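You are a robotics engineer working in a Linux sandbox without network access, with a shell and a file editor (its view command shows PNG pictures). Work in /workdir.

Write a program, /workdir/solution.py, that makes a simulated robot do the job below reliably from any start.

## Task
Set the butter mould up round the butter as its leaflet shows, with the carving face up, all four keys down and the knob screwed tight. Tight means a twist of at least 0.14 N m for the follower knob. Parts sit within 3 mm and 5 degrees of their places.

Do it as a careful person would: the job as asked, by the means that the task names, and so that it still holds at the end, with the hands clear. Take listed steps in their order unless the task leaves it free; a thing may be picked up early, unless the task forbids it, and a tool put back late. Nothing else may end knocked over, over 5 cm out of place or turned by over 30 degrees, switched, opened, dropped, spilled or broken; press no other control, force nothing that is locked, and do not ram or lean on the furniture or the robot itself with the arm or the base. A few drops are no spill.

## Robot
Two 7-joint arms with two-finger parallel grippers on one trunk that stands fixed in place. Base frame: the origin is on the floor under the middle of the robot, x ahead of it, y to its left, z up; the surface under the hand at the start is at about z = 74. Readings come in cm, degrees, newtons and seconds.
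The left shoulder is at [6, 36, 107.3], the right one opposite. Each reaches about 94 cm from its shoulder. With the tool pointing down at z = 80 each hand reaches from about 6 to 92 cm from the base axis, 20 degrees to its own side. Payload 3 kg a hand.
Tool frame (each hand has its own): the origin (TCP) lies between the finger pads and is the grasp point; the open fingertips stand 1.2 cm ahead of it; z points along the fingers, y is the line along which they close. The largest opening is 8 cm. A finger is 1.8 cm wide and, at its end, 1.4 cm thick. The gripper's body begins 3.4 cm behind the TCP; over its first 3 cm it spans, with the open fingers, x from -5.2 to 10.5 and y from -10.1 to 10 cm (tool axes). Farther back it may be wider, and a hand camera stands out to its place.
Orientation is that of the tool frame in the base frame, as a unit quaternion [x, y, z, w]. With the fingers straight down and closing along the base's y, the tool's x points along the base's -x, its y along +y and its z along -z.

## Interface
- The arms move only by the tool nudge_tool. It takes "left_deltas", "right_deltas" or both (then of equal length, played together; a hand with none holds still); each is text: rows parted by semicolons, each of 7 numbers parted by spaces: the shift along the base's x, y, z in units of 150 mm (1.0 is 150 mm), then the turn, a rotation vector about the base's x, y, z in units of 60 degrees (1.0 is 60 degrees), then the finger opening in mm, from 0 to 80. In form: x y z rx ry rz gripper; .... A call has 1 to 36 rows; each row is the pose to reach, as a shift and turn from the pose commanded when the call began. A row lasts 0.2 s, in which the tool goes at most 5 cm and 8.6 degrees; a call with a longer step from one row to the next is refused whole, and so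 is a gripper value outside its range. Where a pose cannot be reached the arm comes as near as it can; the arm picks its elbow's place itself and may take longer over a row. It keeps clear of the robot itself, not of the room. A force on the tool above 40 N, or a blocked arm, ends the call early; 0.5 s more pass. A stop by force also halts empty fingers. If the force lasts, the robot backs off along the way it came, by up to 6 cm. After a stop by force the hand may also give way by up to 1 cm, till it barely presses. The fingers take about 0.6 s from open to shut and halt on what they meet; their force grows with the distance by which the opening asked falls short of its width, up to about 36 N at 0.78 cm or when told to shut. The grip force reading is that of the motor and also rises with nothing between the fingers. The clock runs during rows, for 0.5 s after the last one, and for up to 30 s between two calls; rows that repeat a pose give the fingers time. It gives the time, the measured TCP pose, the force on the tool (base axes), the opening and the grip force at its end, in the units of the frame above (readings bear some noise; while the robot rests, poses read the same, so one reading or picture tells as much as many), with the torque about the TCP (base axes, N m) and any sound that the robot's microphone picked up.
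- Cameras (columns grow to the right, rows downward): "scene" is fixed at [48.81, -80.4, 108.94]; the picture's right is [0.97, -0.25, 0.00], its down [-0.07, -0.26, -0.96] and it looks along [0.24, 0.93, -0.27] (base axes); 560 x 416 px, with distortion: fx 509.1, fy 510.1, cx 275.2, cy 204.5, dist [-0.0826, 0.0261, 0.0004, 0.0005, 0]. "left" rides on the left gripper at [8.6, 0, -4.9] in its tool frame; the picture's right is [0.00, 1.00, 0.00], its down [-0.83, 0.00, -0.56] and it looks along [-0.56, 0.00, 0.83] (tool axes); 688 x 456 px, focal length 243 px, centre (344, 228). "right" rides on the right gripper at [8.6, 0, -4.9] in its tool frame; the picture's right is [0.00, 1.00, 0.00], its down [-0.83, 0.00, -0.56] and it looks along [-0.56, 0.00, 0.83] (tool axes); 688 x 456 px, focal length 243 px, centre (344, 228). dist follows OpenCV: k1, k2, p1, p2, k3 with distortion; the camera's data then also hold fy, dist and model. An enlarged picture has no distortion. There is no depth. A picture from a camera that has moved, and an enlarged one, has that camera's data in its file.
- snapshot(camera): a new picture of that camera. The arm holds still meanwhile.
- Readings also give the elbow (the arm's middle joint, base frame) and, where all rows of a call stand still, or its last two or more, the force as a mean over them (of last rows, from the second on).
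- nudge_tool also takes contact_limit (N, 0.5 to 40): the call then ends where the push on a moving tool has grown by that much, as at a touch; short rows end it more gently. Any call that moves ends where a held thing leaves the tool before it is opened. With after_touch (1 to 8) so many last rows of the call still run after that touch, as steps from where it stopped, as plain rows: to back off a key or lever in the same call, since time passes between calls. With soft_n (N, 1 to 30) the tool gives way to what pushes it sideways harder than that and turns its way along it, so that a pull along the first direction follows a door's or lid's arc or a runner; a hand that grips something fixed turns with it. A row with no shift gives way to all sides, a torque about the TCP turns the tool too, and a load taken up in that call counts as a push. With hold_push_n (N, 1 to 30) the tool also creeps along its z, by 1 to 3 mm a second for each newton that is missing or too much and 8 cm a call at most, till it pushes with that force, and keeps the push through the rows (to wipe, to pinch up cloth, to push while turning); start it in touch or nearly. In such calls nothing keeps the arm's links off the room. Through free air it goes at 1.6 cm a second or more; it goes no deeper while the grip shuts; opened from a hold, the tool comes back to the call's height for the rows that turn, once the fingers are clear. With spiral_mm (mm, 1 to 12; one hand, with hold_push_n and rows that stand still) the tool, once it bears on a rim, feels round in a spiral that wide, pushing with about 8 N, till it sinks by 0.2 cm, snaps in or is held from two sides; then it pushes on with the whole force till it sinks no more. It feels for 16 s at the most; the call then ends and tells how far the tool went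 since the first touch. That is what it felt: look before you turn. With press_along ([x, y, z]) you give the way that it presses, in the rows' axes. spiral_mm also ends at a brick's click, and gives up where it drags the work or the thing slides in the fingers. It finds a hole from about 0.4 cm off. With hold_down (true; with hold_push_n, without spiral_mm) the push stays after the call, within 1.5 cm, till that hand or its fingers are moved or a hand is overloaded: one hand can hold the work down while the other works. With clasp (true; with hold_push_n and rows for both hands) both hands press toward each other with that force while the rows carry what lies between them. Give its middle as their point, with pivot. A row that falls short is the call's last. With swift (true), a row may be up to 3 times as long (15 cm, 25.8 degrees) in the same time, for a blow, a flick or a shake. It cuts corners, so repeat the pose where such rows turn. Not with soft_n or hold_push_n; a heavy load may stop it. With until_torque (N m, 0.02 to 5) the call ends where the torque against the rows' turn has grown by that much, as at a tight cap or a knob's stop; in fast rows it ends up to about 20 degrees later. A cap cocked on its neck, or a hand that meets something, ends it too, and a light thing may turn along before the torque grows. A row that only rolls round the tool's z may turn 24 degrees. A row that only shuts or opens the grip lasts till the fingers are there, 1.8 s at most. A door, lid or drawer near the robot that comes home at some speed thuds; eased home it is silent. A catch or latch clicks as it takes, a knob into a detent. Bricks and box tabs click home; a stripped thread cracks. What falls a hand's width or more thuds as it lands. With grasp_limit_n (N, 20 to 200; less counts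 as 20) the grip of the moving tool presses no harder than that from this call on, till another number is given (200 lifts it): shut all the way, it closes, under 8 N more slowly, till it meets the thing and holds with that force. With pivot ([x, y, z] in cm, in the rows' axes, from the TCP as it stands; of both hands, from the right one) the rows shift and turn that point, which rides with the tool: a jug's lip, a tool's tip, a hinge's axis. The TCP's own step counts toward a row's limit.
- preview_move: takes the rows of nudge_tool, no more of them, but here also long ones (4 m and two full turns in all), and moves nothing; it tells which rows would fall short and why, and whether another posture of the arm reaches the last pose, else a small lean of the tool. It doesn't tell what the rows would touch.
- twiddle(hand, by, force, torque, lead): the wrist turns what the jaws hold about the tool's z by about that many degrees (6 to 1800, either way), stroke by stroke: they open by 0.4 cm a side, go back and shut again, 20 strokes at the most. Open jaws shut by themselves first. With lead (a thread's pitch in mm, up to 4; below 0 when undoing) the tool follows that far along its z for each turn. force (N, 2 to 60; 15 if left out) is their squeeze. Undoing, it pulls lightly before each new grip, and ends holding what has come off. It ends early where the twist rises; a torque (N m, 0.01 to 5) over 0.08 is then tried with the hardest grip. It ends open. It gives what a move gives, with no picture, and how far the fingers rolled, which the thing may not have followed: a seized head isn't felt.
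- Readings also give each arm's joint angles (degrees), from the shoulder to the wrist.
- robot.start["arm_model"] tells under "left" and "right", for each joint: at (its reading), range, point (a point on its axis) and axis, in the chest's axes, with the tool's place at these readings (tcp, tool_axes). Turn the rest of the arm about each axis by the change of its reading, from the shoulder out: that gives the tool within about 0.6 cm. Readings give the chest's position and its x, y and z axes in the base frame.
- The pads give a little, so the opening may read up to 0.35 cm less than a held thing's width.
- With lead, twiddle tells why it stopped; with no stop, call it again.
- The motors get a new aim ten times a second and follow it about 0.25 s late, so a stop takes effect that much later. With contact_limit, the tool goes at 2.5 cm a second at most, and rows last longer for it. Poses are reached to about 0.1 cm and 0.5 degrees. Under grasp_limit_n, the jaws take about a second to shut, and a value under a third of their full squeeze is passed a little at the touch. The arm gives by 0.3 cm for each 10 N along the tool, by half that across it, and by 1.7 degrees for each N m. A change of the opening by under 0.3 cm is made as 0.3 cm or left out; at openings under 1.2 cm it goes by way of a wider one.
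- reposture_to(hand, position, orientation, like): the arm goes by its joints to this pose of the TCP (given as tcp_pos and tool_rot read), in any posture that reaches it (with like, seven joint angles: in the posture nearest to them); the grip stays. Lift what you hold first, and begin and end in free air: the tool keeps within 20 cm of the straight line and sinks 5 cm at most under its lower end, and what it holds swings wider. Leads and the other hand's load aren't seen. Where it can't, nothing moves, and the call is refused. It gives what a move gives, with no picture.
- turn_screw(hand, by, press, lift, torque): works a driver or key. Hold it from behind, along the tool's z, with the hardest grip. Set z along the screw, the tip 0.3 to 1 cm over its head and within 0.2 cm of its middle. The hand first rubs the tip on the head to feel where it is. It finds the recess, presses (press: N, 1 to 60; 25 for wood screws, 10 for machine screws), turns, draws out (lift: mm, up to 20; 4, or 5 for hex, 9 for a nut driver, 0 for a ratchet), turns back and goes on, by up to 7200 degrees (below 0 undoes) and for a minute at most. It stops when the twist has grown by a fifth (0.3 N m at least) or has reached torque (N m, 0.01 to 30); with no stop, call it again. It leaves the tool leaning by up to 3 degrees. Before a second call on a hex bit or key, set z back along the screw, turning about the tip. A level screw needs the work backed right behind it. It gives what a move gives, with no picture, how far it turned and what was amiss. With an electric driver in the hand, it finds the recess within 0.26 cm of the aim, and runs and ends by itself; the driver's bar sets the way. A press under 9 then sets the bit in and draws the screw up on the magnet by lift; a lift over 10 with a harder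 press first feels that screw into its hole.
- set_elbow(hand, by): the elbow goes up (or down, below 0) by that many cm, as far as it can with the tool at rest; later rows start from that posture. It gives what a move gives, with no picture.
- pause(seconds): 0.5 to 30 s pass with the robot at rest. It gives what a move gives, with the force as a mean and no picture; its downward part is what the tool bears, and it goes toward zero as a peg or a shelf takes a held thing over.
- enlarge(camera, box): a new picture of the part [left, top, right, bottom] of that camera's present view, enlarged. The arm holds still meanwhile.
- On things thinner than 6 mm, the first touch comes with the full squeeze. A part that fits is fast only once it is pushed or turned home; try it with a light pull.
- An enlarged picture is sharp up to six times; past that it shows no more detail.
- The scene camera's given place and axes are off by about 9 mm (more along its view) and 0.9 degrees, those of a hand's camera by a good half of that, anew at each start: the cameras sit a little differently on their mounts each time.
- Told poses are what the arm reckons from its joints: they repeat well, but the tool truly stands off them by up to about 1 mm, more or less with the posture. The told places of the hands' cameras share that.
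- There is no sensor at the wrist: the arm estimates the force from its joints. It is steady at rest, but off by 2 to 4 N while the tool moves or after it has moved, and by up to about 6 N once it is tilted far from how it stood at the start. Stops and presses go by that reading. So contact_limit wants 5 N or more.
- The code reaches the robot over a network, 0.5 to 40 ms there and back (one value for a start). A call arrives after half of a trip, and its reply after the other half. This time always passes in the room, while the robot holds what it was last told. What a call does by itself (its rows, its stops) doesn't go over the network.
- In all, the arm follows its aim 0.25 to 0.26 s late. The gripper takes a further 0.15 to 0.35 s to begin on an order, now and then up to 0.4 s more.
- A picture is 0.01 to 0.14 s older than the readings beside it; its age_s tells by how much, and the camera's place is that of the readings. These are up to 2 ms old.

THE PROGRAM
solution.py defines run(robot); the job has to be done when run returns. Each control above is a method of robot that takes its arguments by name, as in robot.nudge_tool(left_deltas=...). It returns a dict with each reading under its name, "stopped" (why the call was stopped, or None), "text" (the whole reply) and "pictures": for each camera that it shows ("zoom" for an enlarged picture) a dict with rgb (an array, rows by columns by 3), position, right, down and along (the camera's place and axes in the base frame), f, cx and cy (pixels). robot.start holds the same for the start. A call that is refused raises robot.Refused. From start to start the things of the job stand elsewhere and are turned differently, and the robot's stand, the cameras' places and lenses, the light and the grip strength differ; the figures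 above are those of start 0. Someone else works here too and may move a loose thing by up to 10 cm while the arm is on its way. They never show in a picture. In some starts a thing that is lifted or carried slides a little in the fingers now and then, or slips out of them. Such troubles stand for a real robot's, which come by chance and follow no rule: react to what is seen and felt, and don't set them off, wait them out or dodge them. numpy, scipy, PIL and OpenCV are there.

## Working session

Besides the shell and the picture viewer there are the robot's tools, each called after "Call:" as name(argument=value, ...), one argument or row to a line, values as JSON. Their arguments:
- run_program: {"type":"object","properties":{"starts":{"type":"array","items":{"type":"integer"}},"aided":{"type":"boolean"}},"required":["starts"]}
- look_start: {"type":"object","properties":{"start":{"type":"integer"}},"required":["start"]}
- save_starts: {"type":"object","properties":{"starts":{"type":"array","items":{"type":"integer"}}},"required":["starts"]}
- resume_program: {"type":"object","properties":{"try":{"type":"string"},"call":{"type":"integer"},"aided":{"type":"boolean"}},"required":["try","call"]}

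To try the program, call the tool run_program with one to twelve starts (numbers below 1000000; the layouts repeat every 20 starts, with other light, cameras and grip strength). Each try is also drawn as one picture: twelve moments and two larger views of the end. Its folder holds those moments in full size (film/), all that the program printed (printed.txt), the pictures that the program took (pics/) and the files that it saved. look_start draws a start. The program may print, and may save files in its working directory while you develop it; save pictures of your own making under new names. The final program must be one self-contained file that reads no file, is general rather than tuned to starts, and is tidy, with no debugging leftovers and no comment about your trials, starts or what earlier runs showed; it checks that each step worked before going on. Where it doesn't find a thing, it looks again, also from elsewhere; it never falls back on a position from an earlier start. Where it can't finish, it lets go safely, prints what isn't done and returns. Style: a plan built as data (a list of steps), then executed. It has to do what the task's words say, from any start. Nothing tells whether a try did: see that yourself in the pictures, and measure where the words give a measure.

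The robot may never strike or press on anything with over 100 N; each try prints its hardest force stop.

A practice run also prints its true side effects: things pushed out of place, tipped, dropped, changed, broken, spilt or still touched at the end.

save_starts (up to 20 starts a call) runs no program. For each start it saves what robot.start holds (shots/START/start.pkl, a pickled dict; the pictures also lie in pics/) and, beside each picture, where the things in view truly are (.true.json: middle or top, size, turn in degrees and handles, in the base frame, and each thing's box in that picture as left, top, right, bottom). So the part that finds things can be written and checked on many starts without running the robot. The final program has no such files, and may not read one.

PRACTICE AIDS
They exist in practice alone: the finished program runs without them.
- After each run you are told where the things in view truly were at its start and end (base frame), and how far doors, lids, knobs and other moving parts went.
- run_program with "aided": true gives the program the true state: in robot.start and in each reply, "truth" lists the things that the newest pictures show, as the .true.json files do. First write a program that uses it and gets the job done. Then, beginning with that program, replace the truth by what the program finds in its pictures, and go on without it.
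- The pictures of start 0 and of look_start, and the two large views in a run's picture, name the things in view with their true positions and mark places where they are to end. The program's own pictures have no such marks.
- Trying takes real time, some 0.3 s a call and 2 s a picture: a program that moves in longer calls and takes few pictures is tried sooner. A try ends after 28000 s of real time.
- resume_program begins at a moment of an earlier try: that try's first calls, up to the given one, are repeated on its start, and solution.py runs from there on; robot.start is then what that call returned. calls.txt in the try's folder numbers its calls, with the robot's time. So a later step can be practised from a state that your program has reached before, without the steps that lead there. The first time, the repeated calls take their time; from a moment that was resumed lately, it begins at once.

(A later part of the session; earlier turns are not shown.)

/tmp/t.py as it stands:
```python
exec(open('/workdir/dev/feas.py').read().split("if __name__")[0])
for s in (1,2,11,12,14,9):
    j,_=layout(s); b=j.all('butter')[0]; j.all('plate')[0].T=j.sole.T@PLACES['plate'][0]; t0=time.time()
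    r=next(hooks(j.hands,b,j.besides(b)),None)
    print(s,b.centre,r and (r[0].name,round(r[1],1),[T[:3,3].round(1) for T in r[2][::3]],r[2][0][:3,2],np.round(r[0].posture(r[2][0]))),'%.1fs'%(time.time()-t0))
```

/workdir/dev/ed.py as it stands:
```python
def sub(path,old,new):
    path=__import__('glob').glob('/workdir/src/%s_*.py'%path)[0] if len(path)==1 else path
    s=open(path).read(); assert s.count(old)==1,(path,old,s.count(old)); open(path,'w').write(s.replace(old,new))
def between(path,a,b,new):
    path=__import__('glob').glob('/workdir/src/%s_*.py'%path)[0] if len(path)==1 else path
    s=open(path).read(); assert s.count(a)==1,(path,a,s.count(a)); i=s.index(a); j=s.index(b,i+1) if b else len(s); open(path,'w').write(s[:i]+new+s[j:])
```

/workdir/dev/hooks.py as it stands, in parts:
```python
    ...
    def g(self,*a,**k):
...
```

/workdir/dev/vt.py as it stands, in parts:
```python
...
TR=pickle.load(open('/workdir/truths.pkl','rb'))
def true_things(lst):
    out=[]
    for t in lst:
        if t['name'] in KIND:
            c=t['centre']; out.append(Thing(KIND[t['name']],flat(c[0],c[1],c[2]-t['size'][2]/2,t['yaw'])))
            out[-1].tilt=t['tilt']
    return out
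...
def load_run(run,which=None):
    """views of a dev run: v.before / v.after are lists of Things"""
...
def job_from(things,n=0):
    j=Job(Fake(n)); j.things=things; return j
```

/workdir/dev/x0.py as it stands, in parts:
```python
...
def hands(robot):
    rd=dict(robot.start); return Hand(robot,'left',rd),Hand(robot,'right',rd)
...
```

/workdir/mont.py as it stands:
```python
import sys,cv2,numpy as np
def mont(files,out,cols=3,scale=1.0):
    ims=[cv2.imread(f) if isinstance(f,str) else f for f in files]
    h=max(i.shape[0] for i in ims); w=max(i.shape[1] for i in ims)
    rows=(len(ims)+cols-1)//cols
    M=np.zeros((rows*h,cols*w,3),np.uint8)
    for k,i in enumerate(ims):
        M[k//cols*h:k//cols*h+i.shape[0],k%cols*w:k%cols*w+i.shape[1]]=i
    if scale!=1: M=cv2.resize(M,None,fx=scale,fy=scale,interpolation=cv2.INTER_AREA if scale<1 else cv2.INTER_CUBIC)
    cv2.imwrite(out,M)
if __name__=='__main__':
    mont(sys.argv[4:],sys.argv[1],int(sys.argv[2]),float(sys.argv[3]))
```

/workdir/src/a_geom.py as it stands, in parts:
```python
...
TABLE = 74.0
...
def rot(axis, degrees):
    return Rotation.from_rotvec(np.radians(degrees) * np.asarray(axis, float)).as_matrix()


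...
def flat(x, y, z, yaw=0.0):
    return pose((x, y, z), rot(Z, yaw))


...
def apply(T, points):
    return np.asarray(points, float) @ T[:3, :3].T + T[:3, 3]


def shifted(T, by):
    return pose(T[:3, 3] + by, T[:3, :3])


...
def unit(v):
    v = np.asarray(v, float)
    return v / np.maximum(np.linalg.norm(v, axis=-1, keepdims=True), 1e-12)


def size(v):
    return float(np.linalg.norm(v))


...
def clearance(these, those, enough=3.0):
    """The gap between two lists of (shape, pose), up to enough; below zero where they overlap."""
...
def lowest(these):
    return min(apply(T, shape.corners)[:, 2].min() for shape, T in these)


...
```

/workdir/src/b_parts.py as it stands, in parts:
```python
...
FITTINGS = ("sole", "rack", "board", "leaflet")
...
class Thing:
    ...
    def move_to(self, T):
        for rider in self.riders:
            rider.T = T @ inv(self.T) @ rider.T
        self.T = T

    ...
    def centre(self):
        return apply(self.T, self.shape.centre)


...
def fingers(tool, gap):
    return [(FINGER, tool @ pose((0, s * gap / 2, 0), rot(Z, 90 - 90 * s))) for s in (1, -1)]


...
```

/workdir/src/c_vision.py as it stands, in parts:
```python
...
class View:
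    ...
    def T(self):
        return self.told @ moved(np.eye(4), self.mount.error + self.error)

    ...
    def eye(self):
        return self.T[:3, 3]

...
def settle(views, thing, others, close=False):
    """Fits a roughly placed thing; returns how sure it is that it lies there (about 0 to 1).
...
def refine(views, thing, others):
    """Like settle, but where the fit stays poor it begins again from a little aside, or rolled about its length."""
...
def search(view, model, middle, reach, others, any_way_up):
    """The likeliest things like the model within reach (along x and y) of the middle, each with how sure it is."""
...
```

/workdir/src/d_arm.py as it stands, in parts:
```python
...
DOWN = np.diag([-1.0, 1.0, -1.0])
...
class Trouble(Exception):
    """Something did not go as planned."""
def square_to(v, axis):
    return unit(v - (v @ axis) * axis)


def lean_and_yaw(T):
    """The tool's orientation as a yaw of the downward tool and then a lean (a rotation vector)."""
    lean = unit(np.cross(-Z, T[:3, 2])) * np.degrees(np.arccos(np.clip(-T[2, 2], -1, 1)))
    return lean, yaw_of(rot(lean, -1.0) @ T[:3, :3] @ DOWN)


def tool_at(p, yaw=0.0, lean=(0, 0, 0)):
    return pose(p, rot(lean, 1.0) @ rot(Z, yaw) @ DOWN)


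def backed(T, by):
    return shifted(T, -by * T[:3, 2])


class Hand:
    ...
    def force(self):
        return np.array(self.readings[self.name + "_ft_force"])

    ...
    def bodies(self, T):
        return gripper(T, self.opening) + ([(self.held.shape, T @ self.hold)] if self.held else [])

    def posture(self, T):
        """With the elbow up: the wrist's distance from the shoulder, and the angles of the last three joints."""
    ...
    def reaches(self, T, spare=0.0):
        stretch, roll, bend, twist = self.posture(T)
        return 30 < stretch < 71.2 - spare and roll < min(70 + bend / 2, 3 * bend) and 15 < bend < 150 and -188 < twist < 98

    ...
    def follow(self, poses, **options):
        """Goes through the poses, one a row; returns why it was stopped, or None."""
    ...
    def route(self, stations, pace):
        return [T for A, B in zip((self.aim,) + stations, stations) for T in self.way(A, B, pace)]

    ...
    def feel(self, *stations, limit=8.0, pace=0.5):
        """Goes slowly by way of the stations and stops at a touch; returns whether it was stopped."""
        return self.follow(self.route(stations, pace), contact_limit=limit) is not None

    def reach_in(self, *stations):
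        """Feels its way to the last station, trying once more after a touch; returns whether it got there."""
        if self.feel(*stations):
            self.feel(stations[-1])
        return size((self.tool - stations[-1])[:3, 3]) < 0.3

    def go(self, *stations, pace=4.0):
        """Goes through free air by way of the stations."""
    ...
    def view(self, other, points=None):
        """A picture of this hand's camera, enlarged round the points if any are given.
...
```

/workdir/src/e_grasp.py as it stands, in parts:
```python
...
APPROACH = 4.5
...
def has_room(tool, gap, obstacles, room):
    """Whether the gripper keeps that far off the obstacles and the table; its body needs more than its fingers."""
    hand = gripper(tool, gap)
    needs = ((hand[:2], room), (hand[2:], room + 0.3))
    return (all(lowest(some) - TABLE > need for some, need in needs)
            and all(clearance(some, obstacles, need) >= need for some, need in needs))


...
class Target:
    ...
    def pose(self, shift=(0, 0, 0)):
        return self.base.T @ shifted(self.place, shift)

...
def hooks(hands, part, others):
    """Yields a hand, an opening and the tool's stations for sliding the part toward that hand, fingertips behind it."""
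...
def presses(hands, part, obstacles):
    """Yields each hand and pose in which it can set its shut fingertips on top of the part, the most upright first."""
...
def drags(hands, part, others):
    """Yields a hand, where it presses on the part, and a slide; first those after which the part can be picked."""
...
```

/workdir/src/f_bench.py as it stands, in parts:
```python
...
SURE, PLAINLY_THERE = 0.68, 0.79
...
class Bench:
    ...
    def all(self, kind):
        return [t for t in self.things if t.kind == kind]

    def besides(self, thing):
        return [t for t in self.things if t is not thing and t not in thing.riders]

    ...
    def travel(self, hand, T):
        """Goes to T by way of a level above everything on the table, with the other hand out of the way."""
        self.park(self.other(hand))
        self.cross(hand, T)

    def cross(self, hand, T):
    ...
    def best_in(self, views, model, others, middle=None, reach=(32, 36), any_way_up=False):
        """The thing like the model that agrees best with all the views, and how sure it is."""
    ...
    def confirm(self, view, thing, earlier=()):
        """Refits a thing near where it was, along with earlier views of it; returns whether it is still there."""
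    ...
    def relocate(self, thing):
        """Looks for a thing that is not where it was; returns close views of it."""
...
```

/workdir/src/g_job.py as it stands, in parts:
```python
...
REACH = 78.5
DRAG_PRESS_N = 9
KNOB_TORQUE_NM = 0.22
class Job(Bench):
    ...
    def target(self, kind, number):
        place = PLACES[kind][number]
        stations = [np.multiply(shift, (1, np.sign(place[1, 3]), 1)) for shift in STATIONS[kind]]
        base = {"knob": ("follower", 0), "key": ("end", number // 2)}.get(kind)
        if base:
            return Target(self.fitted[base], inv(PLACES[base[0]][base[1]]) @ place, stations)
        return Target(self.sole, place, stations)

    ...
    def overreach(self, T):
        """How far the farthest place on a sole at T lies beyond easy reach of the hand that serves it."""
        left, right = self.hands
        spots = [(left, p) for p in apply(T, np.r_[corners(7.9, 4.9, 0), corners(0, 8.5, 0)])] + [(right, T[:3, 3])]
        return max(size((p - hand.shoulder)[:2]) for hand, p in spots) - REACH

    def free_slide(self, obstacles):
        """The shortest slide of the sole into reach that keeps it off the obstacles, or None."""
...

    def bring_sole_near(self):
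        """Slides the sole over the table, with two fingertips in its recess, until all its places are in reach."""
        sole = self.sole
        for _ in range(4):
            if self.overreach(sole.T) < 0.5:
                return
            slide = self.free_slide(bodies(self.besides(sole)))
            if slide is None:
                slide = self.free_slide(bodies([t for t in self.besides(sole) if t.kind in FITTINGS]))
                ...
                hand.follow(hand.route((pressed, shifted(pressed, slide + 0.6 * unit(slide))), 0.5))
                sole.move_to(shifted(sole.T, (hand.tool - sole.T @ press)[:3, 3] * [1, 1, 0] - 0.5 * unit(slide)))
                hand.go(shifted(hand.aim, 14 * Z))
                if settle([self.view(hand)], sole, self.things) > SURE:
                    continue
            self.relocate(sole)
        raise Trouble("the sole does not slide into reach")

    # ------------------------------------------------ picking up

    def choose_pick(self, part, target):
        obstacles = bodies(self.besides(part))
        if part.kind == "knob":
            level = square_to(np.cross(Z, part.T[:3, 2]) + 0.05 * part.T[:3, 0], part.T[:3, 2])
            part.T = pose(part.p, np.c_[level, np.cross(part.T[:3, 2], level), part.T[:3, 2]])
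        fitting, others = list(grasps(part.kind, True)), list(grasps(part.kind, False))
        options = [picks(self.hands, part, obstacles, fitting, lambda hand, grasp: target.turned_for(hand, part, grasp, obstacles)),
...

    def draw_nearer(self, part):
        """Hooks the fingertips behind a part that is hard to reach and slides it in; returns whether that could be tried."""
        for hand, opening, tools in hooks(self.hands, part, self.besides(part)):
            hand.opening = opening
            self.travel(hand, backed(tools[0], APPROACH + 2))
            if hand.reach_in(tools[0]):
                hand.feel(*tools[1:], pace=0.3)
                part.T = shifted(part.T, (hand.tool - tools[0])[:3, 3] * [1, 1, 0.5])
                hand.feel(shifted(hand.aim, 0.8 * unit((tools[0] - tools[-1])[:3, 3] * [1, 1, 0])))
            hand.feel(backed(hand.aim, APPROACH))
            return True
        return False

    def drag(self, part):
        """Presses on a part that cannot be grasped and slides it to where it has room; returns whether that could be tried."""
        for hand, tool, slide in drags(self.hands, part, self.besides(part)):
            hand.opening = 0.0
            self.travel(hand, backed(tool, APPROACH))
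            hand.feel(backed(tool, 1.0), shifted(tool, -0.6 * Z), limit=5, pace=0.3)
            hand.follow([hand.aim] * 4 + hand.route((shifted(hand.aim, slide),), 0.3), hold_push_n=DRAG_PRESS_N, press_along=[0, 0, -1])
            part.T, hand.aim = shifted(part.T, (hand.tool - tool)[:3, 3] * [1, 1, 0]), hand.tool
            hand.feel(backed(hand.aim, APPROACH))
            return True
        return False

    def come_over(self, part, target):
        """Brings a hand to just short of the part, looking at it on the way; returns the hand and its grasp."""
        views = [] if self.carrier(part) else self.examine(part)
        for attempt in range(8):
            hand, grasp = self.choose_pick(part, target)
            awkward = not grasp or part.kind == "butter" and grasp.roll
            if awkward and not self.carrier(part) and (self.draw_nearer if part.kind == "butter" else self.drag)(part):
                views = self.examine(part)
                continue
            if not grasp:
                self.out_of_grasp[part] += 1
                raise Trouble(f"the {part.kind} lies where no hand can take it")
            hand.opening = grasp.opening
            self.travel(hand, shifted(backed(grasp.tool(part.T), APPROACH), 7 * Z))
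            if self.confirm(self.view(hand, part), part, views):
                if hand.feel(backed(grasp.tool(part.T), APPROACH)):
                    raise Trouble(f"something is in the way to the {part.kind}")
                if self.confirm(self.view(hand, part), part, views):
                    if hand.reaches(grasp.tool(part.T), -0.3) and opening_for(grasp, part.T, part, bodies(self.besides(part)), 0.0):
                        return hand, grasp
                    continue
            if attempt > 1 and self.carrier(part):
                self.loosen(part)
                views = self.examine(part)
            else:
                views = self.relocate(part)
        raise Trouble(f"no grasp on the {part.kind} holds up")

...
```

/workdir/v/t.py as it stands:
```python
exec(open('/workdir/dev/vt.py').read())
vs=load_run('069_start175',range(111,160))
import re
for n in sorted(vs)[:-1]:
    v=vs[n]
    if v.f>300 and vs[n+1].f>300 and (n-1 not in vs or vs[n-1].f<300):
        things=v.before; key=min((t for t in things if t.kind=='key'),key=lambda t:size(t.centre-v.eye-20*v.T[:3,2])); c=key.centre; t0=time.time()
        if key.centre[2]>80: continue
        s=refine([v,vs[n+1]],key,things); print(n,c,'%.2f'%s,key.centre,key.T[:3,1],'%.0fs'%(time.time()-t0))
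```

```bash
cd /workdir && cp -r src src_ctx11_start && cat > v/e.py <<'E'
exec(open('/workdir/dev/ed.py').read())
between('e','def hooks(hands, part, others):','def presses(','''def hooks(hands, part, others):
    """Yields a hand, an opening and the tool's stations for sliding the part toward that hand.

    Both fingertips go behind the part; where they do not reach so far, the open fingers stand astride it.
    """
    hand, obstacles = min(hands, key=lambda hand: size(part.p - hand.shoulder)), bodies(others)
    inward = square_to(hand.shoulder - part.p, Z)
    ways = [square_to(s * axis, Z) for axis in part.T[:3, :3].T for s in (1, -1) if abs(axis[2]) < 0.6]
    points = apply(part.T, part.shape.corners) - part.centre
    for astride, way in itertools.product((0, 1, -1), sorted((way for way in ways if way @ inward > 0.5), key=lambda way: -way @ inward)):
        yaw, ahead = np.degrees(np.arctan2(-way[1], -way[0])) + 90 * astride, points @ way
        front_foot = part.centre[2] + points[ahead > 0, 2].min()
        back_top = points[ahead < ahead.min() + 0.5, 2].max()
        opening = 8.0 if astride else np.clip(0.45 * np.ptp(points @ np.cross(way, Z)) - 1.5, 0, 6)
        steps = [t for t in others if t.kind in FITTINGS and apply(t.T, t.shape.corners)[:, 2].max() < front_foot + 0.2]
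        rise = max(0.0, min(front_foot, TABLE + 1.3) - lowest(bodies([part]))) * Z
        walls = bodies([t for t in others if t not in steps])
        room = min(0.3, clearance(bodies([part]), walls) - 0.05)
        for length in (9.0, 7.0, 5.0, 3.5):
            if any(clearance([(part.shape, shifted(part.T, d * way))], walls) < room for d in np.arange(1.0, length + 1)):
                continue
            for lean, depth in itertools.product(range(0, 33, 4), (1.0, 0.6, 0.2, -0.2, -0.5)):
                at_edge = tool_at(part.centre + ahead.min() * way + (back_top - depth) * Z, yaw, lean * np.cross(Z, way))
                behind = (shifted(at_edge @ pose(astride * 4.7 * Y), -d * way) for d in np.arange(0.6, 3.0, 0.15))
                tool = next((T for T in behind if clearance(fingers(T, opening), bodies([part])) > 0.3), at_edge)
                tools = [tool_at(tool[:3, 3] + d * way + rise * (d > 1), yaw, max(0.0, lean - 2.5 * d) * np.cross(Z, way))
                         for d in (0.0, 0.5, 3.0, length)]
                if (all(hand.reaches(T) and has_room(T, opening, obstacles, 0.15) for T in tools + [backed(tool, APPROACH)])
                        and has_room(shifted(tool, 0.4 * way), opening, bodies([part]), -0.2)):
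                    yield hand, opening, tools


''')
E
python3 v/e.py; cat > v/cov.py <<'E'
exec(open('/workdir/dev/vt.py').read())
th=[t for t in true_things(TR[1]) if t.kind in('sole','butter')]
j=job_from(th,1); sole,part=j.sole,j.all('butter')[0]; target=j.target('butter',0)
for y in(-34,-18):
  for x in (86,88,90,92,94,96):
    row=[]
    for yaw in range(0,180,15):
        part.T=flat(x,y,TABLE,yaw); h,g=j.choose_pick(part,target)
        if g and not g.roll: row.append('  sq '); continue
        k=next(hooks(j.hands,part,j.besides(part)),None)
        row.append('%s%2.0f/%.0f'%('A' if k[1]==8 else 'h',size(lean_and_yaw(k[2][0])[0]),size((k[2][0]-k[2][-1])[:2,3])) if k else ' r%3d'%g.roll if g else '  -  ')
    print(x,y,' '.join(row),flush=True)
E
export OMP_NUM_THREADS=1 OPENBLAS_NUM_THREADS=1; time python3 v/cov.py
```

```text
86 -34   sq    sq    sq  h16/9 h16/9 h16/9 h16/9 h16/9 h16/9 h16/9   sq    sq 
88 -34   sq    sq    sq  h28/9   sq  h24/9 h24/9 h24/9 h24/9 h28/9   sq    sq 
90 -34   sq    sq    sq    sq  A16/9 A12/9 h32/9 A12/9 A16/9  r  4   sq    sq 
92 -34   sq    sq    sq   r 12  r 16  r 20  r 24  r 20  r 20  r 12   sq    sq 
94 -34   sq    sq    sq   r 12  r 24   -     -     -    r 24  r 16   sq    sq 
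96 -34   -     -     -     -     -     -     -     -     -     -     -     -  
86 -18   sq    sq    sq    sq  h28/5 h24/5 h24/5 h24/5 h24/4   sq  h28/9   sq 
88 -18   sq    sq    sq    sq   r  4 A16/5 h32/7 h32/7 A12/9 A16/9   sq    sq 
90 -18   sq    sq    sq    sq   r 12  r 20  r 20  r 24  r 20  r 20  r 12   sq 
92 -18   sq    sq    sq   r 20  r 20  r 24   -     -     -    r 24  r 20   sq 
Still running in the background as job /tmp/bash_jobs.1000/e316ba834002 (pid 12438).
```

```bash
cd /workdir && kill -- -$(cat /tmp/bash_jobs.1000/e316ba834002/pid); cat > v/cov2.py <<'E'
exec(open('/workdir/dev/vt.py').read())
th=[t for t in true_things(TR[1]) if t.kind in('sole','butter')]
j=job_from(th,1); sole,part=j.sole,j.all('butter')[0]; hand=j.hands[1]
part.T=flat(92,-34,TABLE,90); way=-X
for astride in(1,-1):
  for lean in (16,20,24,28,32):
    for depth in (0.2,-0.2,-0.5):
        yaw=90*astride; opening=8
        at_edge = tool_at(part.centre + -2.7 * way + (2.1 - depth) * Z, yaw, lean * np.cross(Z, way))
        behind = (shifted(at_edge @ pose(astride * 4.7 * Y), -d * way) for d in np.arange(0.6, 3.0, 0.15))
        tool = next((T for T in behind if clearance(fingers(T, opening), bodies([part])) > 0.3), at_edge)
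        print(astride,lean,depth,tool[:3,3],np.array(hand.posture(tool)).round(1),'low %.2f'%(lowest(fingers(tool,8))-TABLE),'far tip z %.2f'%(lowest(fingers(tool,8)[astride>0:][:1])-TABLE), 'touch %.2f'%clearance(fingers(shifted(tool,0.4*way),8),bodies([part])))
E
export OMP_NUM_THREADS=1 OPENBLAS_NUM_THREADS=1; time python3 v/cov2.py
```

```text
1 16 0.2 [ 91.232 -34.     76.705] [ 72.3   0.5  51.4 -88.3] low 0.03 far tip z 2.65 touch -0.02
1 16 -0.2 [ 91.082 -34.     77.105] [ 72.1   0.5  51.7 -88.3] low 0.43 far tip z 3.05 touch -0.06
1 16 -0.5 [ 91.082 -34.     77.405] [ 72.    0.5  52.  -88.3] low 0.73 far tip z 3.35 touch 0.03
1 20 0.2 [ 91.333 -34.     76.393] [ 71.5   0.7  40.4 -88.1] low -0.62 far tip z 2.63 touch -0.04
1 20 -0.2 [ 91.183 -34.     76.793] [ 71.3   0.8  39.3 -88.1] low -0.22 far tip z 3.03 touch -0.04
1 20 -0.5 [ 91.183 -34.     77.093] [ 71.2   0.8  39.3 -88.1] low 0.08 far tip z 3.33 touch 0.06
1 24 0.2 [ 91.456 -34.     76.088] [ 70.8   1.1  31.7 -87.8] low -1.24 far tip z 2.62 touch -0.06
1 24 -0.2 [ 91.306 -34.     76.488] [ 70.6   1.1  31.1 -87.8] low -0.84 far tip z 3.02 touch -0.03
1 24 -0.5 [ 91.156 -34.     76.788] [ 70.4   1.1  30.6 -87.8] low -0.54 far tip z 3.32 touch -0.05
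1 28 0.2 [ 91.75  -34.     75.793] [ 70.5   1.5  25.  -87.4] low -1.85 far tip z 2.61 touch 0.05
1 28 -0.2 [ 91.45  -34.     76.193] [ 70.1   1.6  24.  -87.4] low -1.45 far tip z 3.01 touch -0.02
1 28 -0.5 [ 91.3   -34.     76.493] [ 69.9   1.6  23.5 -87.3] low -1.15 far tip z 3.31 touch -0.01
1 32 0.2 [ 91.914 -34.     75.509] [ 70.1   2.2  18.5 -86.8] low -2.42 far tip z 2.61 touch 0.02
1 32 -0.2 [ 91.614 -34.     75.909] [ 69.7   2.3  17.5 -86.7] low -2.02 far tip z 3.01 touch -0.02
1 32 -0.5 [ 91.464 -34.     76.209] [ 69.5   2.3  17.1 -86.7] low -1.72 far tip z 3.31 touch 0.01
-1 16 0.2 [ 91.232 -34.     76.705] [72.3  0.5 51.4 91.7] low 0.03 far tip z 2.65 touch -0.02
-1 16 -0.2 [ 91.082 -34.     77.105] [72.1  0.5 51.7 91.7] low 0.43 far tip z 3.05 touch -0.06
-1 16 -0.5 [ 91.082 -34.     77.405] [72.   0.5 52.  91.7] low 0.73 far tip z 3.35 touch 0.03
-1 20 0.2 [ 91.333 -34.     76.393] [71.5  0.7 40.4 91.9] low -0.62 far tip z 2.63 touch -0.04
-1 20 -0.2 [ 91.183 -34.     76.793] [71.3  0.8 39.3 91.9] low -0.22 far tip z 3.03 touch -0.04
-1 20 -0.5 [ 91.183 -34.     77.093] [71.2  0.8 39.3 91.9] low 0.08 far tip z 3.33 touch 0.06
-1 24 0.2 [ 91.456 -34.     76.088] [70.8  1.1 31.7 92.2] low -1.24 far tip z 2.62 touch -0.06
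-1 24 -0.2 [ 91.306 -34.     76.488] [70.6  1.1 31.1 92.2] low -0.84 far tip z 3.02 touch -0.03
-1 24 -0.5 [ 91.156 -34.     76.788] [70.4  1.1 30.6 92.2] low -0.54 far tip z 3.32 touch -0.05
-1 28 0.2 [ 91.75  -34.     75.793] [70.5  1.5 25.  92.6] low -1.85 far tip z 2.61 touch 0.05
-1 28 -0.2 [ 91.45  -34.     76.193] [70.1  1.6 24.  92.6] low -1.45 far tip z 3.01 touch -0.02
-1 28 -0.5 [ 91.3   -34.     76.493] [69.9  1.6 23.5 92.7] low -1.15 far tip z 3.31 touch -0.01
-1 32 0.2 [ 91.914 -34.     75.509] [70.1  2.2 18.5 93.2] low -2.42 far tip z 2.61 touch 0.02
-1 32 -0.2 [ 91.614 -34.     75.909] [69.7  2.3 17.5 93.3] low -2.02 far tip z 3.01 touch -0.02
-1 32 -0.5 [ 91.464 -34.     76.209] [69.5  2.3 17.1 93.3] low -1.72 far tip z 3.31 touch 0.01
real	0m4.569s
user	0m2.376s
sys	0m2.115s
```

```bash
cd /workdir && grep -n 'fit_part butter' runs/069_start161/log.txt | head -3; awk '/fit_part butter/{c++} c>=1' runs/069_start161/log.txt | head -42 | cut -c1-210
```

```text
72: > fit_part butter 0 call 96 t 194.5
95: > fit_part butter 0 call 131 t 262.5
111: > fit_part butter 0 call 149 t 296.5
 > fit_part butter 0 call 96 t 194.5
  examine [v34,v35] butter@[ 88.26 -29.43  76.68]/90/t14 but 165/172 true[ 0.04 -0.07  0.02] 
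  choose_pick butter@[ 88.26 -29.43  76.68]/90/t14 [right,G(p[0.   0.   3.25] z[ 0.  0. -1.] y[0. 1. 0.] w5.4 r24 o8.0)] J[ 70.93   1.18  50.23 -84.69] 
  > draw_nearer butter@[ 88.26 -29.43  76.68]/90/t14 call 100 t 201.5
      * right [ 92.26 -29.49  79.54] F [0.0, -0.3, -0.3] gap 4.37 0.5 ['stopped in row 13 (right hand): touch']
      * right [ 92.3  -29.49  79.52] F [2.1, 0.1, -0.7] gap 4.37 0.1 ['stopped in row 3 (right hand): touch']
  > relocate butter@[ 88.26 -29.43  76.68]/90/t14 call 109 t 220.8
   best_in butter 0.96 butter@[ 90.   -35.76  76.03]/89/t1 
  examine [v40,v41] butter@[ 89.96 -35.74  76.06]/89/t0 but 147/172 true[ 0.14 -0.16  0.04] (4s)
  choose_pick butter@[ 89.96 -35.74  76.06]/89/t0 [right,G(p[0.  0.  2.8] z[ 0.  0. -1.] y[0. 1. 0.] w5.4 r16 o6.7999999999999785)] J[ 70.89   0.39  42.3  -88.45] 
  > draw_nearer butter@[ 89.96 -35.74  76.06]/89/t0 call 117 t 238.4
  confirm v42 True butter@[ 89.97 -35.74  76.07]/89/t0 step[ 0.01  0.    0.01 -0.01  0.07 -0.05] but 228/257 true[ 0.13 -0.16  0.03] 
  confirm v43 True butter@[ 89.97 -35.75  76.08]/89/t0 step[-0.   -0.01  0.01  0.01  0.05  0.05] but 222/257 true[ 0.13 -0.15  0.02] 
     * right [ 89.5  -35.71  77.67] F [1.2, 1.0, 0.4] gap 6.77 0.1 ['stopped in row 9 (right hand): touch']
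     * right [ 89.6  -35.79  77.67] F [2.6, 1.4, 0.4] gap 6.77 0.1 ['stopped in row 2 (right hand): touch']
  !! fit_part the fingers met something at the butter
 > recover call 124 t 249.6
  grip right 6.80 gap 6.77 N 0.3
  > inspect call 127 t 256.2
   examine [v44,v45] sole@[60.23 -5.71 75.41]/96/t0 sol 307/379 end 298/412 end 312/393 pla 423/462 true[ 0.17 -0.09 -0.01] 
   misfit [v44,v45] 0.10 [-0.03 -0.    0.01  0.24  0.07 -0.25] end 296/411 true[ 0.14 -0.12 -0.03] 
   misfit [v44,v45] 0.05 [-0.02 -0.04  0.03 -0.11 -0.06 -0.47] end 314/394 true[ 0.13 -0.12 -0.04] 
   misfit [v44,v45] 0.06 [-0.04  0.03 -0.03  0.09 -0.17  0.18] pla 423/462 true[ 0.11 -0.12  0.06] 
 > fit_part butter 0 call 131 t 262.5
  examine [v46,v47] butter@[ 90.   -35.74  76.13]/89/t0 but 146/172 true[ 0.1  -0.16 -0.03] 
  choose_pick butter@[ 90.   -35.74  76.13]/89/t0 [right,G(p[0.  0.  2.8] z[ 0.  0. -1.] y[0. 1. 0.] w5.4 r16 o6.7999999999999785)] J[ 70.86   0.63  42.04 -88.25] 
  > draw_nearer butter@[ 90.   -35.74  76.13]/89/t0 call 135 t 271.0
  confirm v48 True butter@[ 89.99 -35.74  76.13]/89/t0 step[-0.01 -0.   -0.   -0.05  0.16 -0.05] but 226/257 true[ 0.11 -0.16 -0.03] 
  confirm v49 True butter@[ 90.   -35.74  76.13]/89/t0 step[ 0.   -0.   -0.    0.13  0.12  0.06] but 220/257 true[ 0.1  -0.16 -0.03] 
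     * right [ 89.56 -35.81  77.67] F [1.2, -0.7, -2.3] gap 6.77 0.1 ['stopped in row 11 (right hand): touch']
     * right [ 89.64 -35.72  77.67] F [-0.2, 0.8, -0.7] gap 6.77 0.3 ['stopped in row 2 (right hand): touch']
  !! fit_part the fingers met something at the butter
 > recover call 142 t 281.8
  grip right 6.80 gap 6.73 N 0.0
  > inspect call 145 t 288.3
   examine [v50,v51] sole@[60.25 -5.73 75.42]/96/t0 sol 311/379 end 299/413 end 312/393 pla 421/462 true[ 0.15 -0.07 -0.02] 
   misfit [v50,v51] 0.10 [-0.04  0.    0.02  0.31  0.13 -0.25] end 298/416 true[ 0.13 -0.1  -0.04] 
   misfit [v50,v51] 0.05 [-0.02 -0.04  0.03 -0.15 -0.08 -0.49] end 314/394 true[ 0.12 -0.09 -0.05] 
   misfit [v50,v51] 0.05 [-0.05  0.02 -0.01  0.1  -0.07  0.22] pla 422/463 true[ 0.1  -0.09  0.03] 
 > fit_part butter 0 call 149 t 296.5
  examine [v52,v53] butter@[ 89.98 -35.75  76.09]/89/t0 but 145/172 true[ 0.12 -0.15  0.01] 
  choose_pick butter@[ 89.98 -35.75  76.09]/89/t0 [right,G(p[0.  0.  2.8] z[ 0.  0. -1.] y[0. 1. 0.] w5.4 r16 o6.7999999999999785)] J[ 70.83   0.5   41.74 -88.33] 
```

```bash
cd /workdir && cat > v/e.py <<'E'
exec(open('/workdir/dev/ed.py').read())
sub('e','''bodies([part])) > 0.3), at_edge)''','''bodies([part])) > 0.4), at_edge)''')
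sub('e','''has_room(shifted(tool, 0.4 * way), opening''','''has_room(shifted(tool, 0.5 * way), opening''')
sub('e','''for d in (0.0, 0.5, 3.0, length)]''','''for d in (0.0, 0.6, 3.0, length)]''')
between('g','    def bring_sole_near(self):','    # ------------------------------------------------ picking up','''    def slide(self, hand, thing, tool, by, force):
        """Sets the fingertips on a thing and slides it, pressing it down with that force."""
        hand.feel(backed(tool, 1.0), shifted(tool, -0.6 * Z), limit=5, pace=0.3)
        hand.follow([hand.aim] * 4 + hand.route((shifted(hand.aim, by),), 0.4), hold_push_n=force, press_along=[0, 0, -1])
        thing.move_to(shifted(thing.T, (hand.tool - tool)[:3, 3] * [1, 1, 0]))
        hand.aim = hand.tool
        hand.feel(backed(hand.aim, APPROACH))

    def sole_presses(self, slide):
        """Yields a hand, its opening and its pose in the sole's frame: in the recess, or else on the rim that leads."""
        sole, way = self.sole, slide @ self.sole.T[:3, :3]
        in_recess, on_rim = [way / np.abs(way[:2] / half).max() + up * Z for half, up in (((4.3, 1.9), 3.75), ((10.8, 8.0), 4.05))]
        heading = np.degrees(np.arctan2(-way[1], -way[0]))
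        presses = [(5.0, pose(in_recess, rot(Z, yaw) @ DOWN @ rot(Y, pitch))) for pitch in (0, -15, 15, -30, 30) for yaw in (90, -90)]
        presses += [(0.0, tool_at(on_rim, heading, lean * np.cross(Z, unit(way)))) for lean in (0, 12, 24, 36)]
        for (opening, P), hand in itertools.product(presses, sorted(self.hands, key=lambda h: size(sole.p - h.shoulder))):
            tools = (sole.T @ P, backed(sole.T @ P, APPROACH), shifted(sole.T @ P, 10 * Z), shifted(sole.T @ P, slide))
            if all(hand.reaches(T) and has_room(T, opening, bodies(self.besides(sole) + sole.riders), 0.2) for T in tools):
                yield hand, opening, P

    def bring_sole_near(self):
        """Slides the sole over the table until all its places are in reach."""
        sole = self.sole
        for _ in range(5):
            if self.overreach(sole.T) < 0.5:
                return
            slide = self.free_slide(bodies(self.besides(sole)))
            if slide is None:
                slide = self.free_slide(bodies([t for t in self.besides(sole) if t.kind in FITTINGS]))
            if slide is None:
                raise Trouble("the sole is out of reach and hemmed in")
            hand, opening, press = next(self.sole_presses(slide), (None, None, None))
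            if hand is None:
                raise Trouble("the sole is out of reach")
            hand.opening = opening
            self.travel(hand, shifted(sole.T @ press, 10 * Z))
            if self.confirm(self.view(hand), sole):
                self.slide(hand, sole, sole.T @ press, slide, SOLE_PRESS_N)
                hand.go(shifted(hand.aim, 10 * Z))
                if settle([self.view(hand)], sole, self.things) > SURE:
                    continue
            self.relocate(sole)
        raise Trouble("the sole does not slide into reach")

''')
between('g','    def draw_nearer(self, part):','    def come_over(','''    def draw_nearer(self, part):
        """Hooks the fingertips behind a part that is hard to reach and slides it in; returns whether that could be tried."""
        for hand, opening, tools in hooks(self.hands, part, self.besides(part)):
            hand.opening, expected = opening, part.centre
            self.travel(hand, backed(tools[0], APPROACH + 2))
            if self.confirm(self.view(hand, part), part):
                tools = [shifted(T, (part.centre - expected) * [1, 1, 0]) for T in tools]
                if hand.reach_in(tools[0]):
                    hand.feel(*tools[1:], pace=0.3)
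                    part.T = shifted(part.T, (hand.tool - tools[0])[:3, 3] * [1, 1, 0.5])
                    hand.feel(shifted(hand.aim, 0.8 * unit((tools[0] - tools[-1])[:3, 3] * [1, 1, 0])))
                hand.feel(backed(hand.aim, APPROACH))
            return True
        return False

    def drag(self, part):
        """Presses on a part that cannot be grasped and slides it to where it has room; returns whether that could be tried."""
        for hand, tool, by in drags(self.hands, part, self.besides(part)):
            hand.opening = 0.0
            self.travel(hand, backed(tool, APPROACH))
            self.slide(hand, part, tool, by, PART_PRESS_N)
            return True
        return False

''')
sub('g','DRAG_PRESS_N = 9','PART_PRESS_N, SOLE_PRESS_N = 9, 18')
E
python3 v/e.py; cat > v/cov.py <<'E'
exec(open('/workdir/dev/vt.py').read())
# sole presses in all layouts, plain and moved
rng=np.random.default_rng(0)
for s in range(20):
    th=[t for t in true_things(TR[s]) if t.kind!='leaflet']
    j=job_from(th,s); sole=j.sole; T0=sole.T; row=[]
    for d in (0*X,10*X,7*X+7*Y,7*X-7*Y):
        sole.T=shifted(T0,d)
        if clearance(bodies([sole]),bodies(j.besides(sole)))<0 and d.any(): row.append('.'); continue
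        if j.overreach(sole.T)<0.5: row.append('ok'); continue
        sl=j.free_slide(bodies(j.besides(sole)))
        if sl is None: sl=j.free_slide(bodies([t for t in j.besides(sole) if t.kind in FITTINGS]))
        if sl is None: row.append('HEMMED'); continue
        p=next(j.sole_presses(sl),None)
        row.append('%s o%.0f l%.0f %s'%(p[0].name[0],p[1],size(lean_and_yaw(p[2])[0]),sl[:2].round(0)) if p else 'NONE')
    print(s,' | '.join(row),flush=True)
E
export OMP_NUM_THREADS=1 OPENBLAS_NUM_THREADS=1; time python3 v/cov.py
```

```text
0 r o5 l0 [-11.  -1.] | r o0 l0 [-20.   0.] | . | .
1 r o5 l0 [-5.  0.] | r o5 l0 [-16.   0.] | . | .
2 r o5 l0 [-9. -1.] | r o0 l0 [-19.   0.] | . | .
3 l o5 l0 [-3.  1.] | l o5 l0 [-13.   1.] | . | .
4 r o5 l0 [-5. -0.] | r o5 l15 [-15.   0.] | . | .
5 r o5 l0 [-13.   1.] | r o5 l0 [-22.   2.] | . | .
6 l o5 l0 [-2.  1.] | l o5 l0 [-12.   1.] | . | .
7 r o5 l0 [-19.   0.] | r o0 l0 [-29.   0.] | . | .
8 r o5 l0 [-5. -1.] | r o5 l0 [-15.  -1.] | . | .
9 r o5 l0 [-12.   3.] | r o0 l12 [-22.   4.] | . | .
10 l o5 l0 [-8.  0.] | l o0 l0 [-18.   0.] | . | .
11 r o5 l0 [-18.   6.] | r o5 l0 [-27.   7.] | r o5 l0 [-24.   0.] | .
12 r o5 l0 [-8.  2.] | l o5 l15 [-18.   2.] | l o5 l0 [-15.  -5.] | .
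13 ok | r o5 l0 [-5. -0.] | . | r o5 l0 [-4.  4.]
14 r o5 l0 [-12.   5.] | r o0 l12 [-21.   6.] | l o5 l15 [-19.  -2.] | .
15 r o5 l0 [-8.  3.] | r o5 l15 [-18.   3.] | . | .
16 r o5 l0 [-13.   0.] | l o5 l30 [-23.   0.] | . | .
17 r o5 l0 [-9.  1.] | r o5 l0 [-20.   0.] | . | .
18 l o5 l0 [-4. -1.] | l o5 l0 [-14.  -1.] | . | .
19 ok | l o5 l0 [-12.  -1.] | . | .
real	0m27.407s
user	0m24.689s
sys	0m2.655s
```

```bash
cd /workdir && cat > v/e.py <<'E'
exec(open('/workdir/dev/ed.py').read())
sub('g','''        hand.feel(backed(tool, 1.0), shifted(tool, -0.6 * Z), limit=5, pace=0.3)
''','''        hand.feel(backed(tool, 1.0))
        hand.feel(shifted(tool, -0.6 * Z), limit=5, pace=0.3)
''')
E
python3 v/e.py; grep -n 'slipped' -A28 runs/069_start175/log.txt | grep -v misfit | cut -c1-170 | head -40; cat dev/show.py
```

```text
# usage: show.py RUN n[b|r][:x0,y0,x1,y1] ...  -> v/show.png  (b: before, r: raw)
exec(open('/workdir/dev/vt.py').read())
import re
specs=[re.match(r'(\d+)([br]?)(?::(.*))?',a).groups() for a in sys.argv[2:]]
vs=load_run(sys.argv[1],[int(s[0]) for s in specs]); ims=[]
for n,m,box_ in specs:
    v=vs[int(n)]; th=[] if m=='r' else v.before if m=='b' else v.after
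    sc=1
    if box_: b=[int(x) for x in box_.split(',')]; sc=min(688/(b[2]-b[0]),456/(b[3]-b[1]))
    im=draw(v,th,sc)
    if box_: im=im[int(b[1]*sc):int(b[3]*sc),int(b[0]*sc):int(b[2]*sc)]
    c=np.zeros((456,688,3),np.uint8); im=im[:456,:688]; c[:im.shape[0],:im.shape[1]]=im
    cv2.putText(c,n+m,(5,20),0,0.7,(0,255,255),2); ims.append(c)
while len(ims)%2 and len(ims)>1: ims.append(0*ims[0])
cv2.imwrite('/workdir/v/show.png',np.vstack([np.hstack(ims[i:i+2]) for i in range(0,len(ims),2)]))
```

```bash
cd /workdir && grep -n '!!' runs/069_start175/log.txt | cut -c1-150 | head; L=$(grep -n 'fit_part key' runs/069_start175/log.txt | sed -n 1p | cut -d: -f1); grep -n 'relocate key' -B8 -A16 runs/069_start175/log.txt | grep -v misfit | cut -c1-170 | head -48; python3 dev/show.py 069_start175 113 114 119 120
```

```text
246:  !! fit_part the left hand stopped in row 7 (left hand): the held thing left the tool; the commanded pose is now the measured one
271:   !! relocate the key cannot be found
323:   !! relocate the key cannot be found
348:   !! relocate the key cannot be found
373:   !! relocate the key cannot be found
259- > fit_part key 3 call 326 t 576.0
260:  > relocate key@[63.86 14.53 76.8 ]/-61/t1 call 330 t 584.9
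261-   best_in key 0.62 key@[65.27 13.55 76.98]/162/t8 
262-   best_in key 0.59 key@[66.61 14.69 76.97]/-62/t66 (26s)
263-   best_in key 0.73 key@[66.69 14.64 76.92]/158/t85 (4s)
264-   best_in key 0.71 key@[66.48 14.7  77.13]/170/t85 
265-   best_in key 0.71 key@[66.48 14.66 76.99]/131/t70 (28s)
266-   best_in key 0.67 key@[72.61 18.08 76.79]/52/t79 (3s)
267-   best_in key 0.66 key@[66.56 14.53 76.44]/124/t71 (28s)
268-   best_in key 0.69 key@[ 90.3  -10.97  76.31]/48/t81 (5s)
269-   best_in key 0.55 key@[94.17 -5.54 82.43]/38/t86 
270-   best_in key 0.71 key@[92.4  -8.11 78.82]/-29/t78 (28s)
271-   !! relocate the key cannot be found
272- > recover call 372 t 789.3
273-  grip right 8.00 gap 8.00 N 0.1
274-  > inspect call 375 t 798.6
275-   examine [v131,v132] sole@[67.2   3.73 75.26]/176/t0 sol 203/279 end 174/220 end 170/222 pla 0/8 but 82/87 sid 241/290 sid 212/258 key 88/105 key 53/55 key 80/95 tr
284- > fit_part key 3 call 379 t 806.2
285:  > relocate key@[63.86 14.53 76.8 ]/-61/t1 call 383 t 815.9
286-   best_in key 0.76 key@[58.74 14.19 75.94]/176/t6 
287-   best_in key 0.66 key@[66.4  14.81 76.81]/159/t86 (24s)
288-   best_in key 0.73 key@[66.74 14.69 76.87]/144/t82 (4s)
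289-   best_in key 0.69 key@[66.43 14.79 76.71]/175/t87 
290-   best_in key 0.70 key@[66.4  14.9  76.94]/145/t76 (28s)
291-   best_in key 0.65 key@[66.5  14.58 76.66]/147/t84 
292-   best_in key 0.70 key@[77.77 18.29 76.75]/-8/t85 (26s)
293-   best_in key 0.54 key@[66.53 15.22 77.18]/79/t78 (4s)
294-   best_in key 0.64 key@[66.52 14.68 77.31]/135/t78 
295-   best_in key 0.71 key@[75.83  9.03 84.75]/-167/t39 (26s)
296-  examine [v137,v138] key@[58.93 14.02 75.04]/-1/t10 key 48/162 true[7.47 0.78 2.06] (129s)
297-  choose_pick key@[58.93 14.02 75.04]/-1/t10 [left,G(p[0.   0.32 5.34] z[ 0.   -0.34 -0.94] y[-1.  0.  0.] w2.2 r-4 o4.799999999999992)] J[49.03 62.16 31.88 48.95] 
298-  confirm v155 False key@[58.93 14.02 75.04]/-1/t10 step[ 0.08  0.02  0.13  1.25  0.76 -1.77] key 15/48 true[7.47 0.78 2.06] 
299:  > relocate key@[58.93 14.02 75.04]/-1/t10 call 430 t 1025.9
300-   best_in key 0.72 key@[62.43 13.89 76.6 ]/176/t8 
301-   best_in key 0.67 key@[65.75 15.79 78.09]/-68/t27 (24s)
302-   best_in key 0.74 key@[66.71 14.82 76.84]/147/t85 (3s)
303-   best_in key 0.72 key@[66.44 14.79 76.71]/174/t86 
304-   best_in key 0.71 key@[66.43 14.78 76.7 ]/174/t86 (24s)
305-   best_in key 0.48 key@[72.42 18.17 76.45]/45/t84 
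306-   best_in key 0.74 key@[71.85 27.28 78.03]/-74/t52 (24s)
307-   best_in key 0.51 key@[91.23 -8.25 77.47]/-47/t83 (4s)
308-   best_in key 0.66 key@[92.59 -7.88 77.84]/153/t80 
309-   best_in key 0.66 key@[92.32 -8.25 79.23]/-63/t89 (23s)
310-  choose_pick key@[63.35 13.85 75.43]/-3/t11 [left,G(p[0.  0.  5.4] z[ 0.  0. -1.] y[1. 0. 0.] w2.2 r0 o4.800000000000001)] J[ 51.89  22.76  25.05 -93.03] 
311-  confirm v176 False key@[63.35 13.85 75.43]/-3/t11 step[-0.01  0.18  0.03 -1.21  0.25  0.89] key 17/32 true[3.05 0.95 1.67] 
312:  > relocate key@[63.35 13.85 75.43]/-3/t11 call 475 t 1220.8
313-   best_in key 0.68 key@[66.44 14.79 77.  ]/133/t82 
314-   best_in key 0.67 key@[66.46 14.74 77.36]/118/t70 (23s)
```

View /workdir/v/show.png

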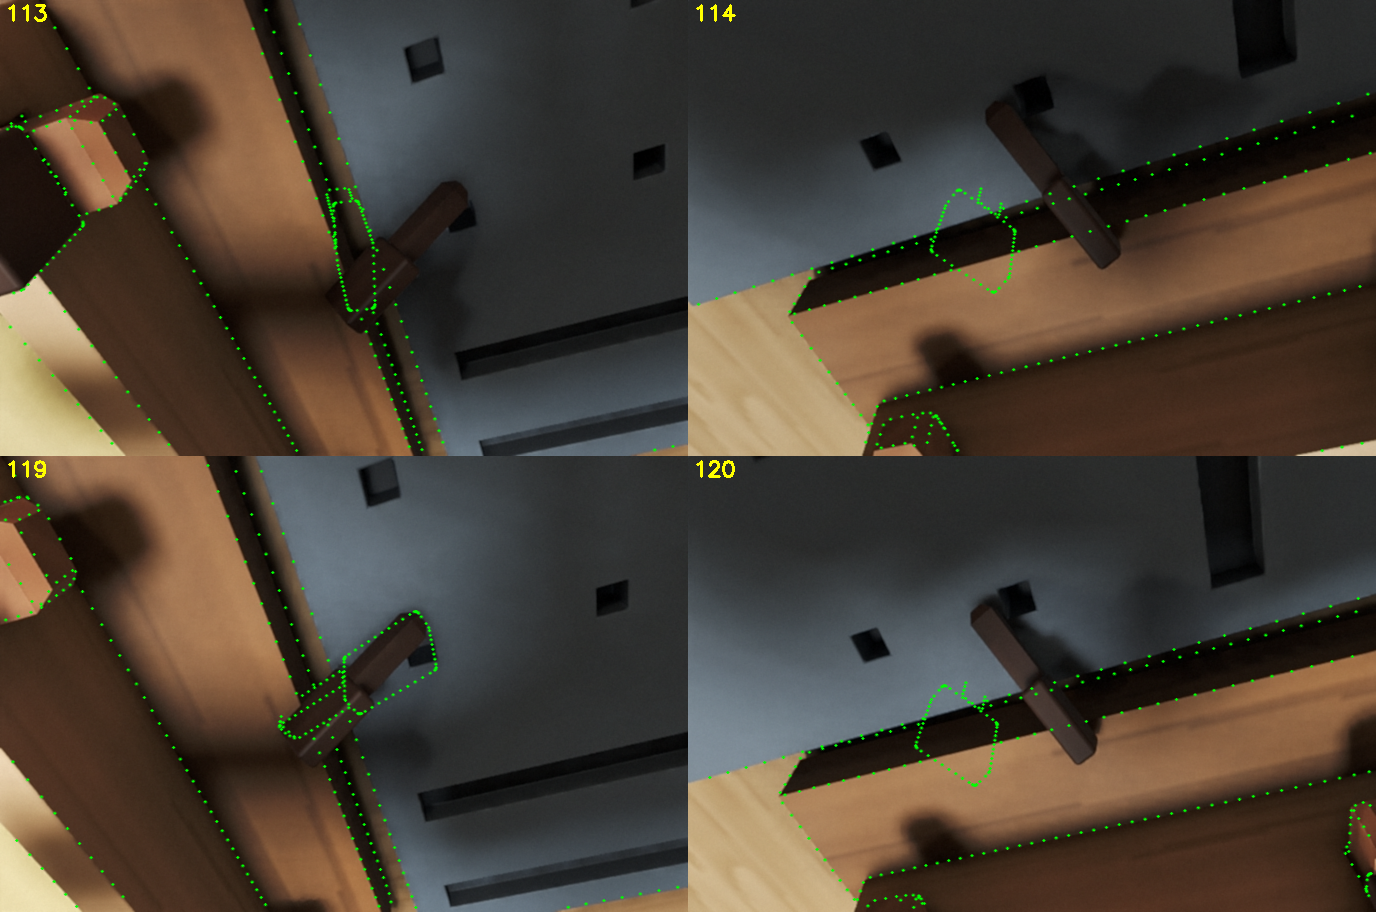

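```bash
cd /workdir && cat > v/e.py <<'E'
exec(open('/workdir/dev/ed.py').read())
between('c','def refine(views, thing, others):','def search(','''def refine(views, thing, others):
    """Like settle, but where the fit stays poor it begins again from a little aside, or with the thing turned over."""
    toward_eye, length = unit(views[0].eye - thing.centre), np.eye(3)[np.argmax(thing.shape.half)]
    changes = [(0 * X, np.eye(3))] + [(s * 0.8 * d, np.eye(3)) for d in (X, Y, toward_eye, 2 * toward_eye) for s in (-1, 1)]
    if thing.kind not in FITTINGS:
        changes += [(0 * X, rot(length, roll) @ rot(X, flip)) for roll in (0, 90, 30, -30, 60, -60) for flip in (0, 180)][1:]
    sureness, best = -np.inf, thing.T
    for _ in range(2):
        start = best
        for aside, turn in changes:
            if sureness < 0.82:
                thing.move_to(shifted(start, aside) @ pose(thing.shape.centre, turn) @ pose(-thing.shape.centre))
                sureness, best = max((sureness, best), (settle(views, thing, others, True), thing.T), key=lambda result: result[0])
    thing.move_to(best)
    return sureness


''')
E
python3 v/e.py; export OMP_NUM_THREADS=1 OPENBLAS_NUM_THREADS=1; time python3 v/t.py; cat v/sur.py
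```

```text
113 [65.27  13.549 76.979] 0.56 [65.677 13.475 76.533] [ 0.275 -0.96   0.043] 6s
119 [66.48  14.701 77.129] 0.80 [66.451 14.907 77.173] [-0.936 -0.314  0.16 ] 9s
123 [72.615 18.085 76.791] 0.45 [72.805 17.837 75.772] [ 0.898 -0.041 -0.438] 9s
137 [58.738 14.194 75.94 ] 0.74 [58.934 14.023 75.045] [ 0.037  0.986 -0.16 ] 6s
143 [66.434 14.785 76.713] 0.56 [66.449 14.85  76.89 ] [ 0.923  0.289 -0.254] 11s
147 [77.768 18.29  76.752] 0.43 [78.216 17.551 76.843] [-0.994  0.102  0.047] 8s
158 [62.426 13.888 76.595] 0.77 [63.173 13.786 75.156] [ 0.066  0.983 -0.173] 7s
exec(open('/workdir/dev/vt.py').read())
import re,collections
res=collections.defaultdict(list)
for d in sorted(glob.glob('/workdir/runs/06[3-8]*')):
    items=[(int(m[1]),int(m[2]),m[3],np.array(m[4].split(),float),m[5]) for l in open(d+'/log.txt') if (m:=re.search(r'examine \[v(\d+),v(\d+)\] (\w+)@\[([^\]]*)\].*true\[([^\]]*)\]',l)) and m[3]!='sole']
    vs=load_run(d.split('/')[-1],{i for it in items for i in it[:2]})
    for a,b,kind,c,tr in items:
        things=vs[b].after; t=min((t for t in things if t.kind==kind),key=lambda t:size(t.centre-c))
        s=settle([vs[a],vs[b]],t,things); err=size(np.array(tr.split(),float))
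        res[kind].append((round(s,2),err>0.5))
for k,r in res.items(): print(k,'good',sorted(s for s,bad in r if not bad)[:14],'n',len(r),'bad',sorted(s for s,bad in r if bad))
real	1m4.362s
user	0m58.304s
sys	0m6.007s
```

```bash
cd /workdir && cat > v/t2.py <<'E'
exec(open('/workdir/dev/vt.py').read())
vs=load_run('069_start175',range(111,160))
for n in (113,119,137,143,158):
    v=vs[n]
    things=v.before; key=min((t for t in things if t.kind=='key'),key=lambda t:size(t.centre-v.eye-20*v.T[:3,2])); c=key.centre; t0=time.time()
    j=job_from(things,15)
    s,k=j.best_in([v,vs[n+1]],key,j.besides(key),c,(4,4),True); print(n,c,'%.2f'%s,k.centre,k.T[:3,2],k.T[:3,1],'%.0fs'%(time.time()-t0),end=' ')
    s=refine([v,vs[n+1]],k,j.besides(key)); print('%.2f'%s,k.centre,k.T[:3,2])
E
export OMP_NUM_THREADS=1 OPENBLAS_NUM_THREADS=1; time python3 v/t2.py
```

```text
113 [65.27  13.549 76.979] 0.64 [66.394 14.931 77.217] [ 0.347 -0.852  0.391] [-0.936 -0.291  0.196] 33s 0.82 [66.411 14.9   77.146] [ 0.351 -0.865  0.358]
119 [66.48  14.701 77.129] 0.60 [65.397 15.682 78.518] [-0.458  0.315  0.831] [-0.836 -0.471 -0.282] 26s 0.60 [65.23  15.791 78.812] [-0.459  0.308  0.833]
137 [58.738 14.194 75.94 ] 0.56 [63.085 14.55  78.286] [-0.429  0.454  0.781] [-0.051 -0.875  0.481] 27s 0.66 [64.093 14.268 77.901] [-0.53   0.434  0.728]
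143 [66.434 14.785 76.713] 0.59 [66.513 15.195 77.476] [-0.354  0.879 -0.319] [-0.925 -0.28   0.257] 23s 0.62 [66.396 14.738 76.648] [-0.353  0.844 -0.403]
158 [62.426 13.888 76.595] 0.74 [66.387 15.034 77.034] [ 0.352 -0.862  0.365] [-0.936 -0.316  0.158] 30s 0.83 [66.388 15.033 77.031] [ 0.353 -0.862  0.364]
real	2m48.945s
user	2m45.334s
sys	0m3.146s
```

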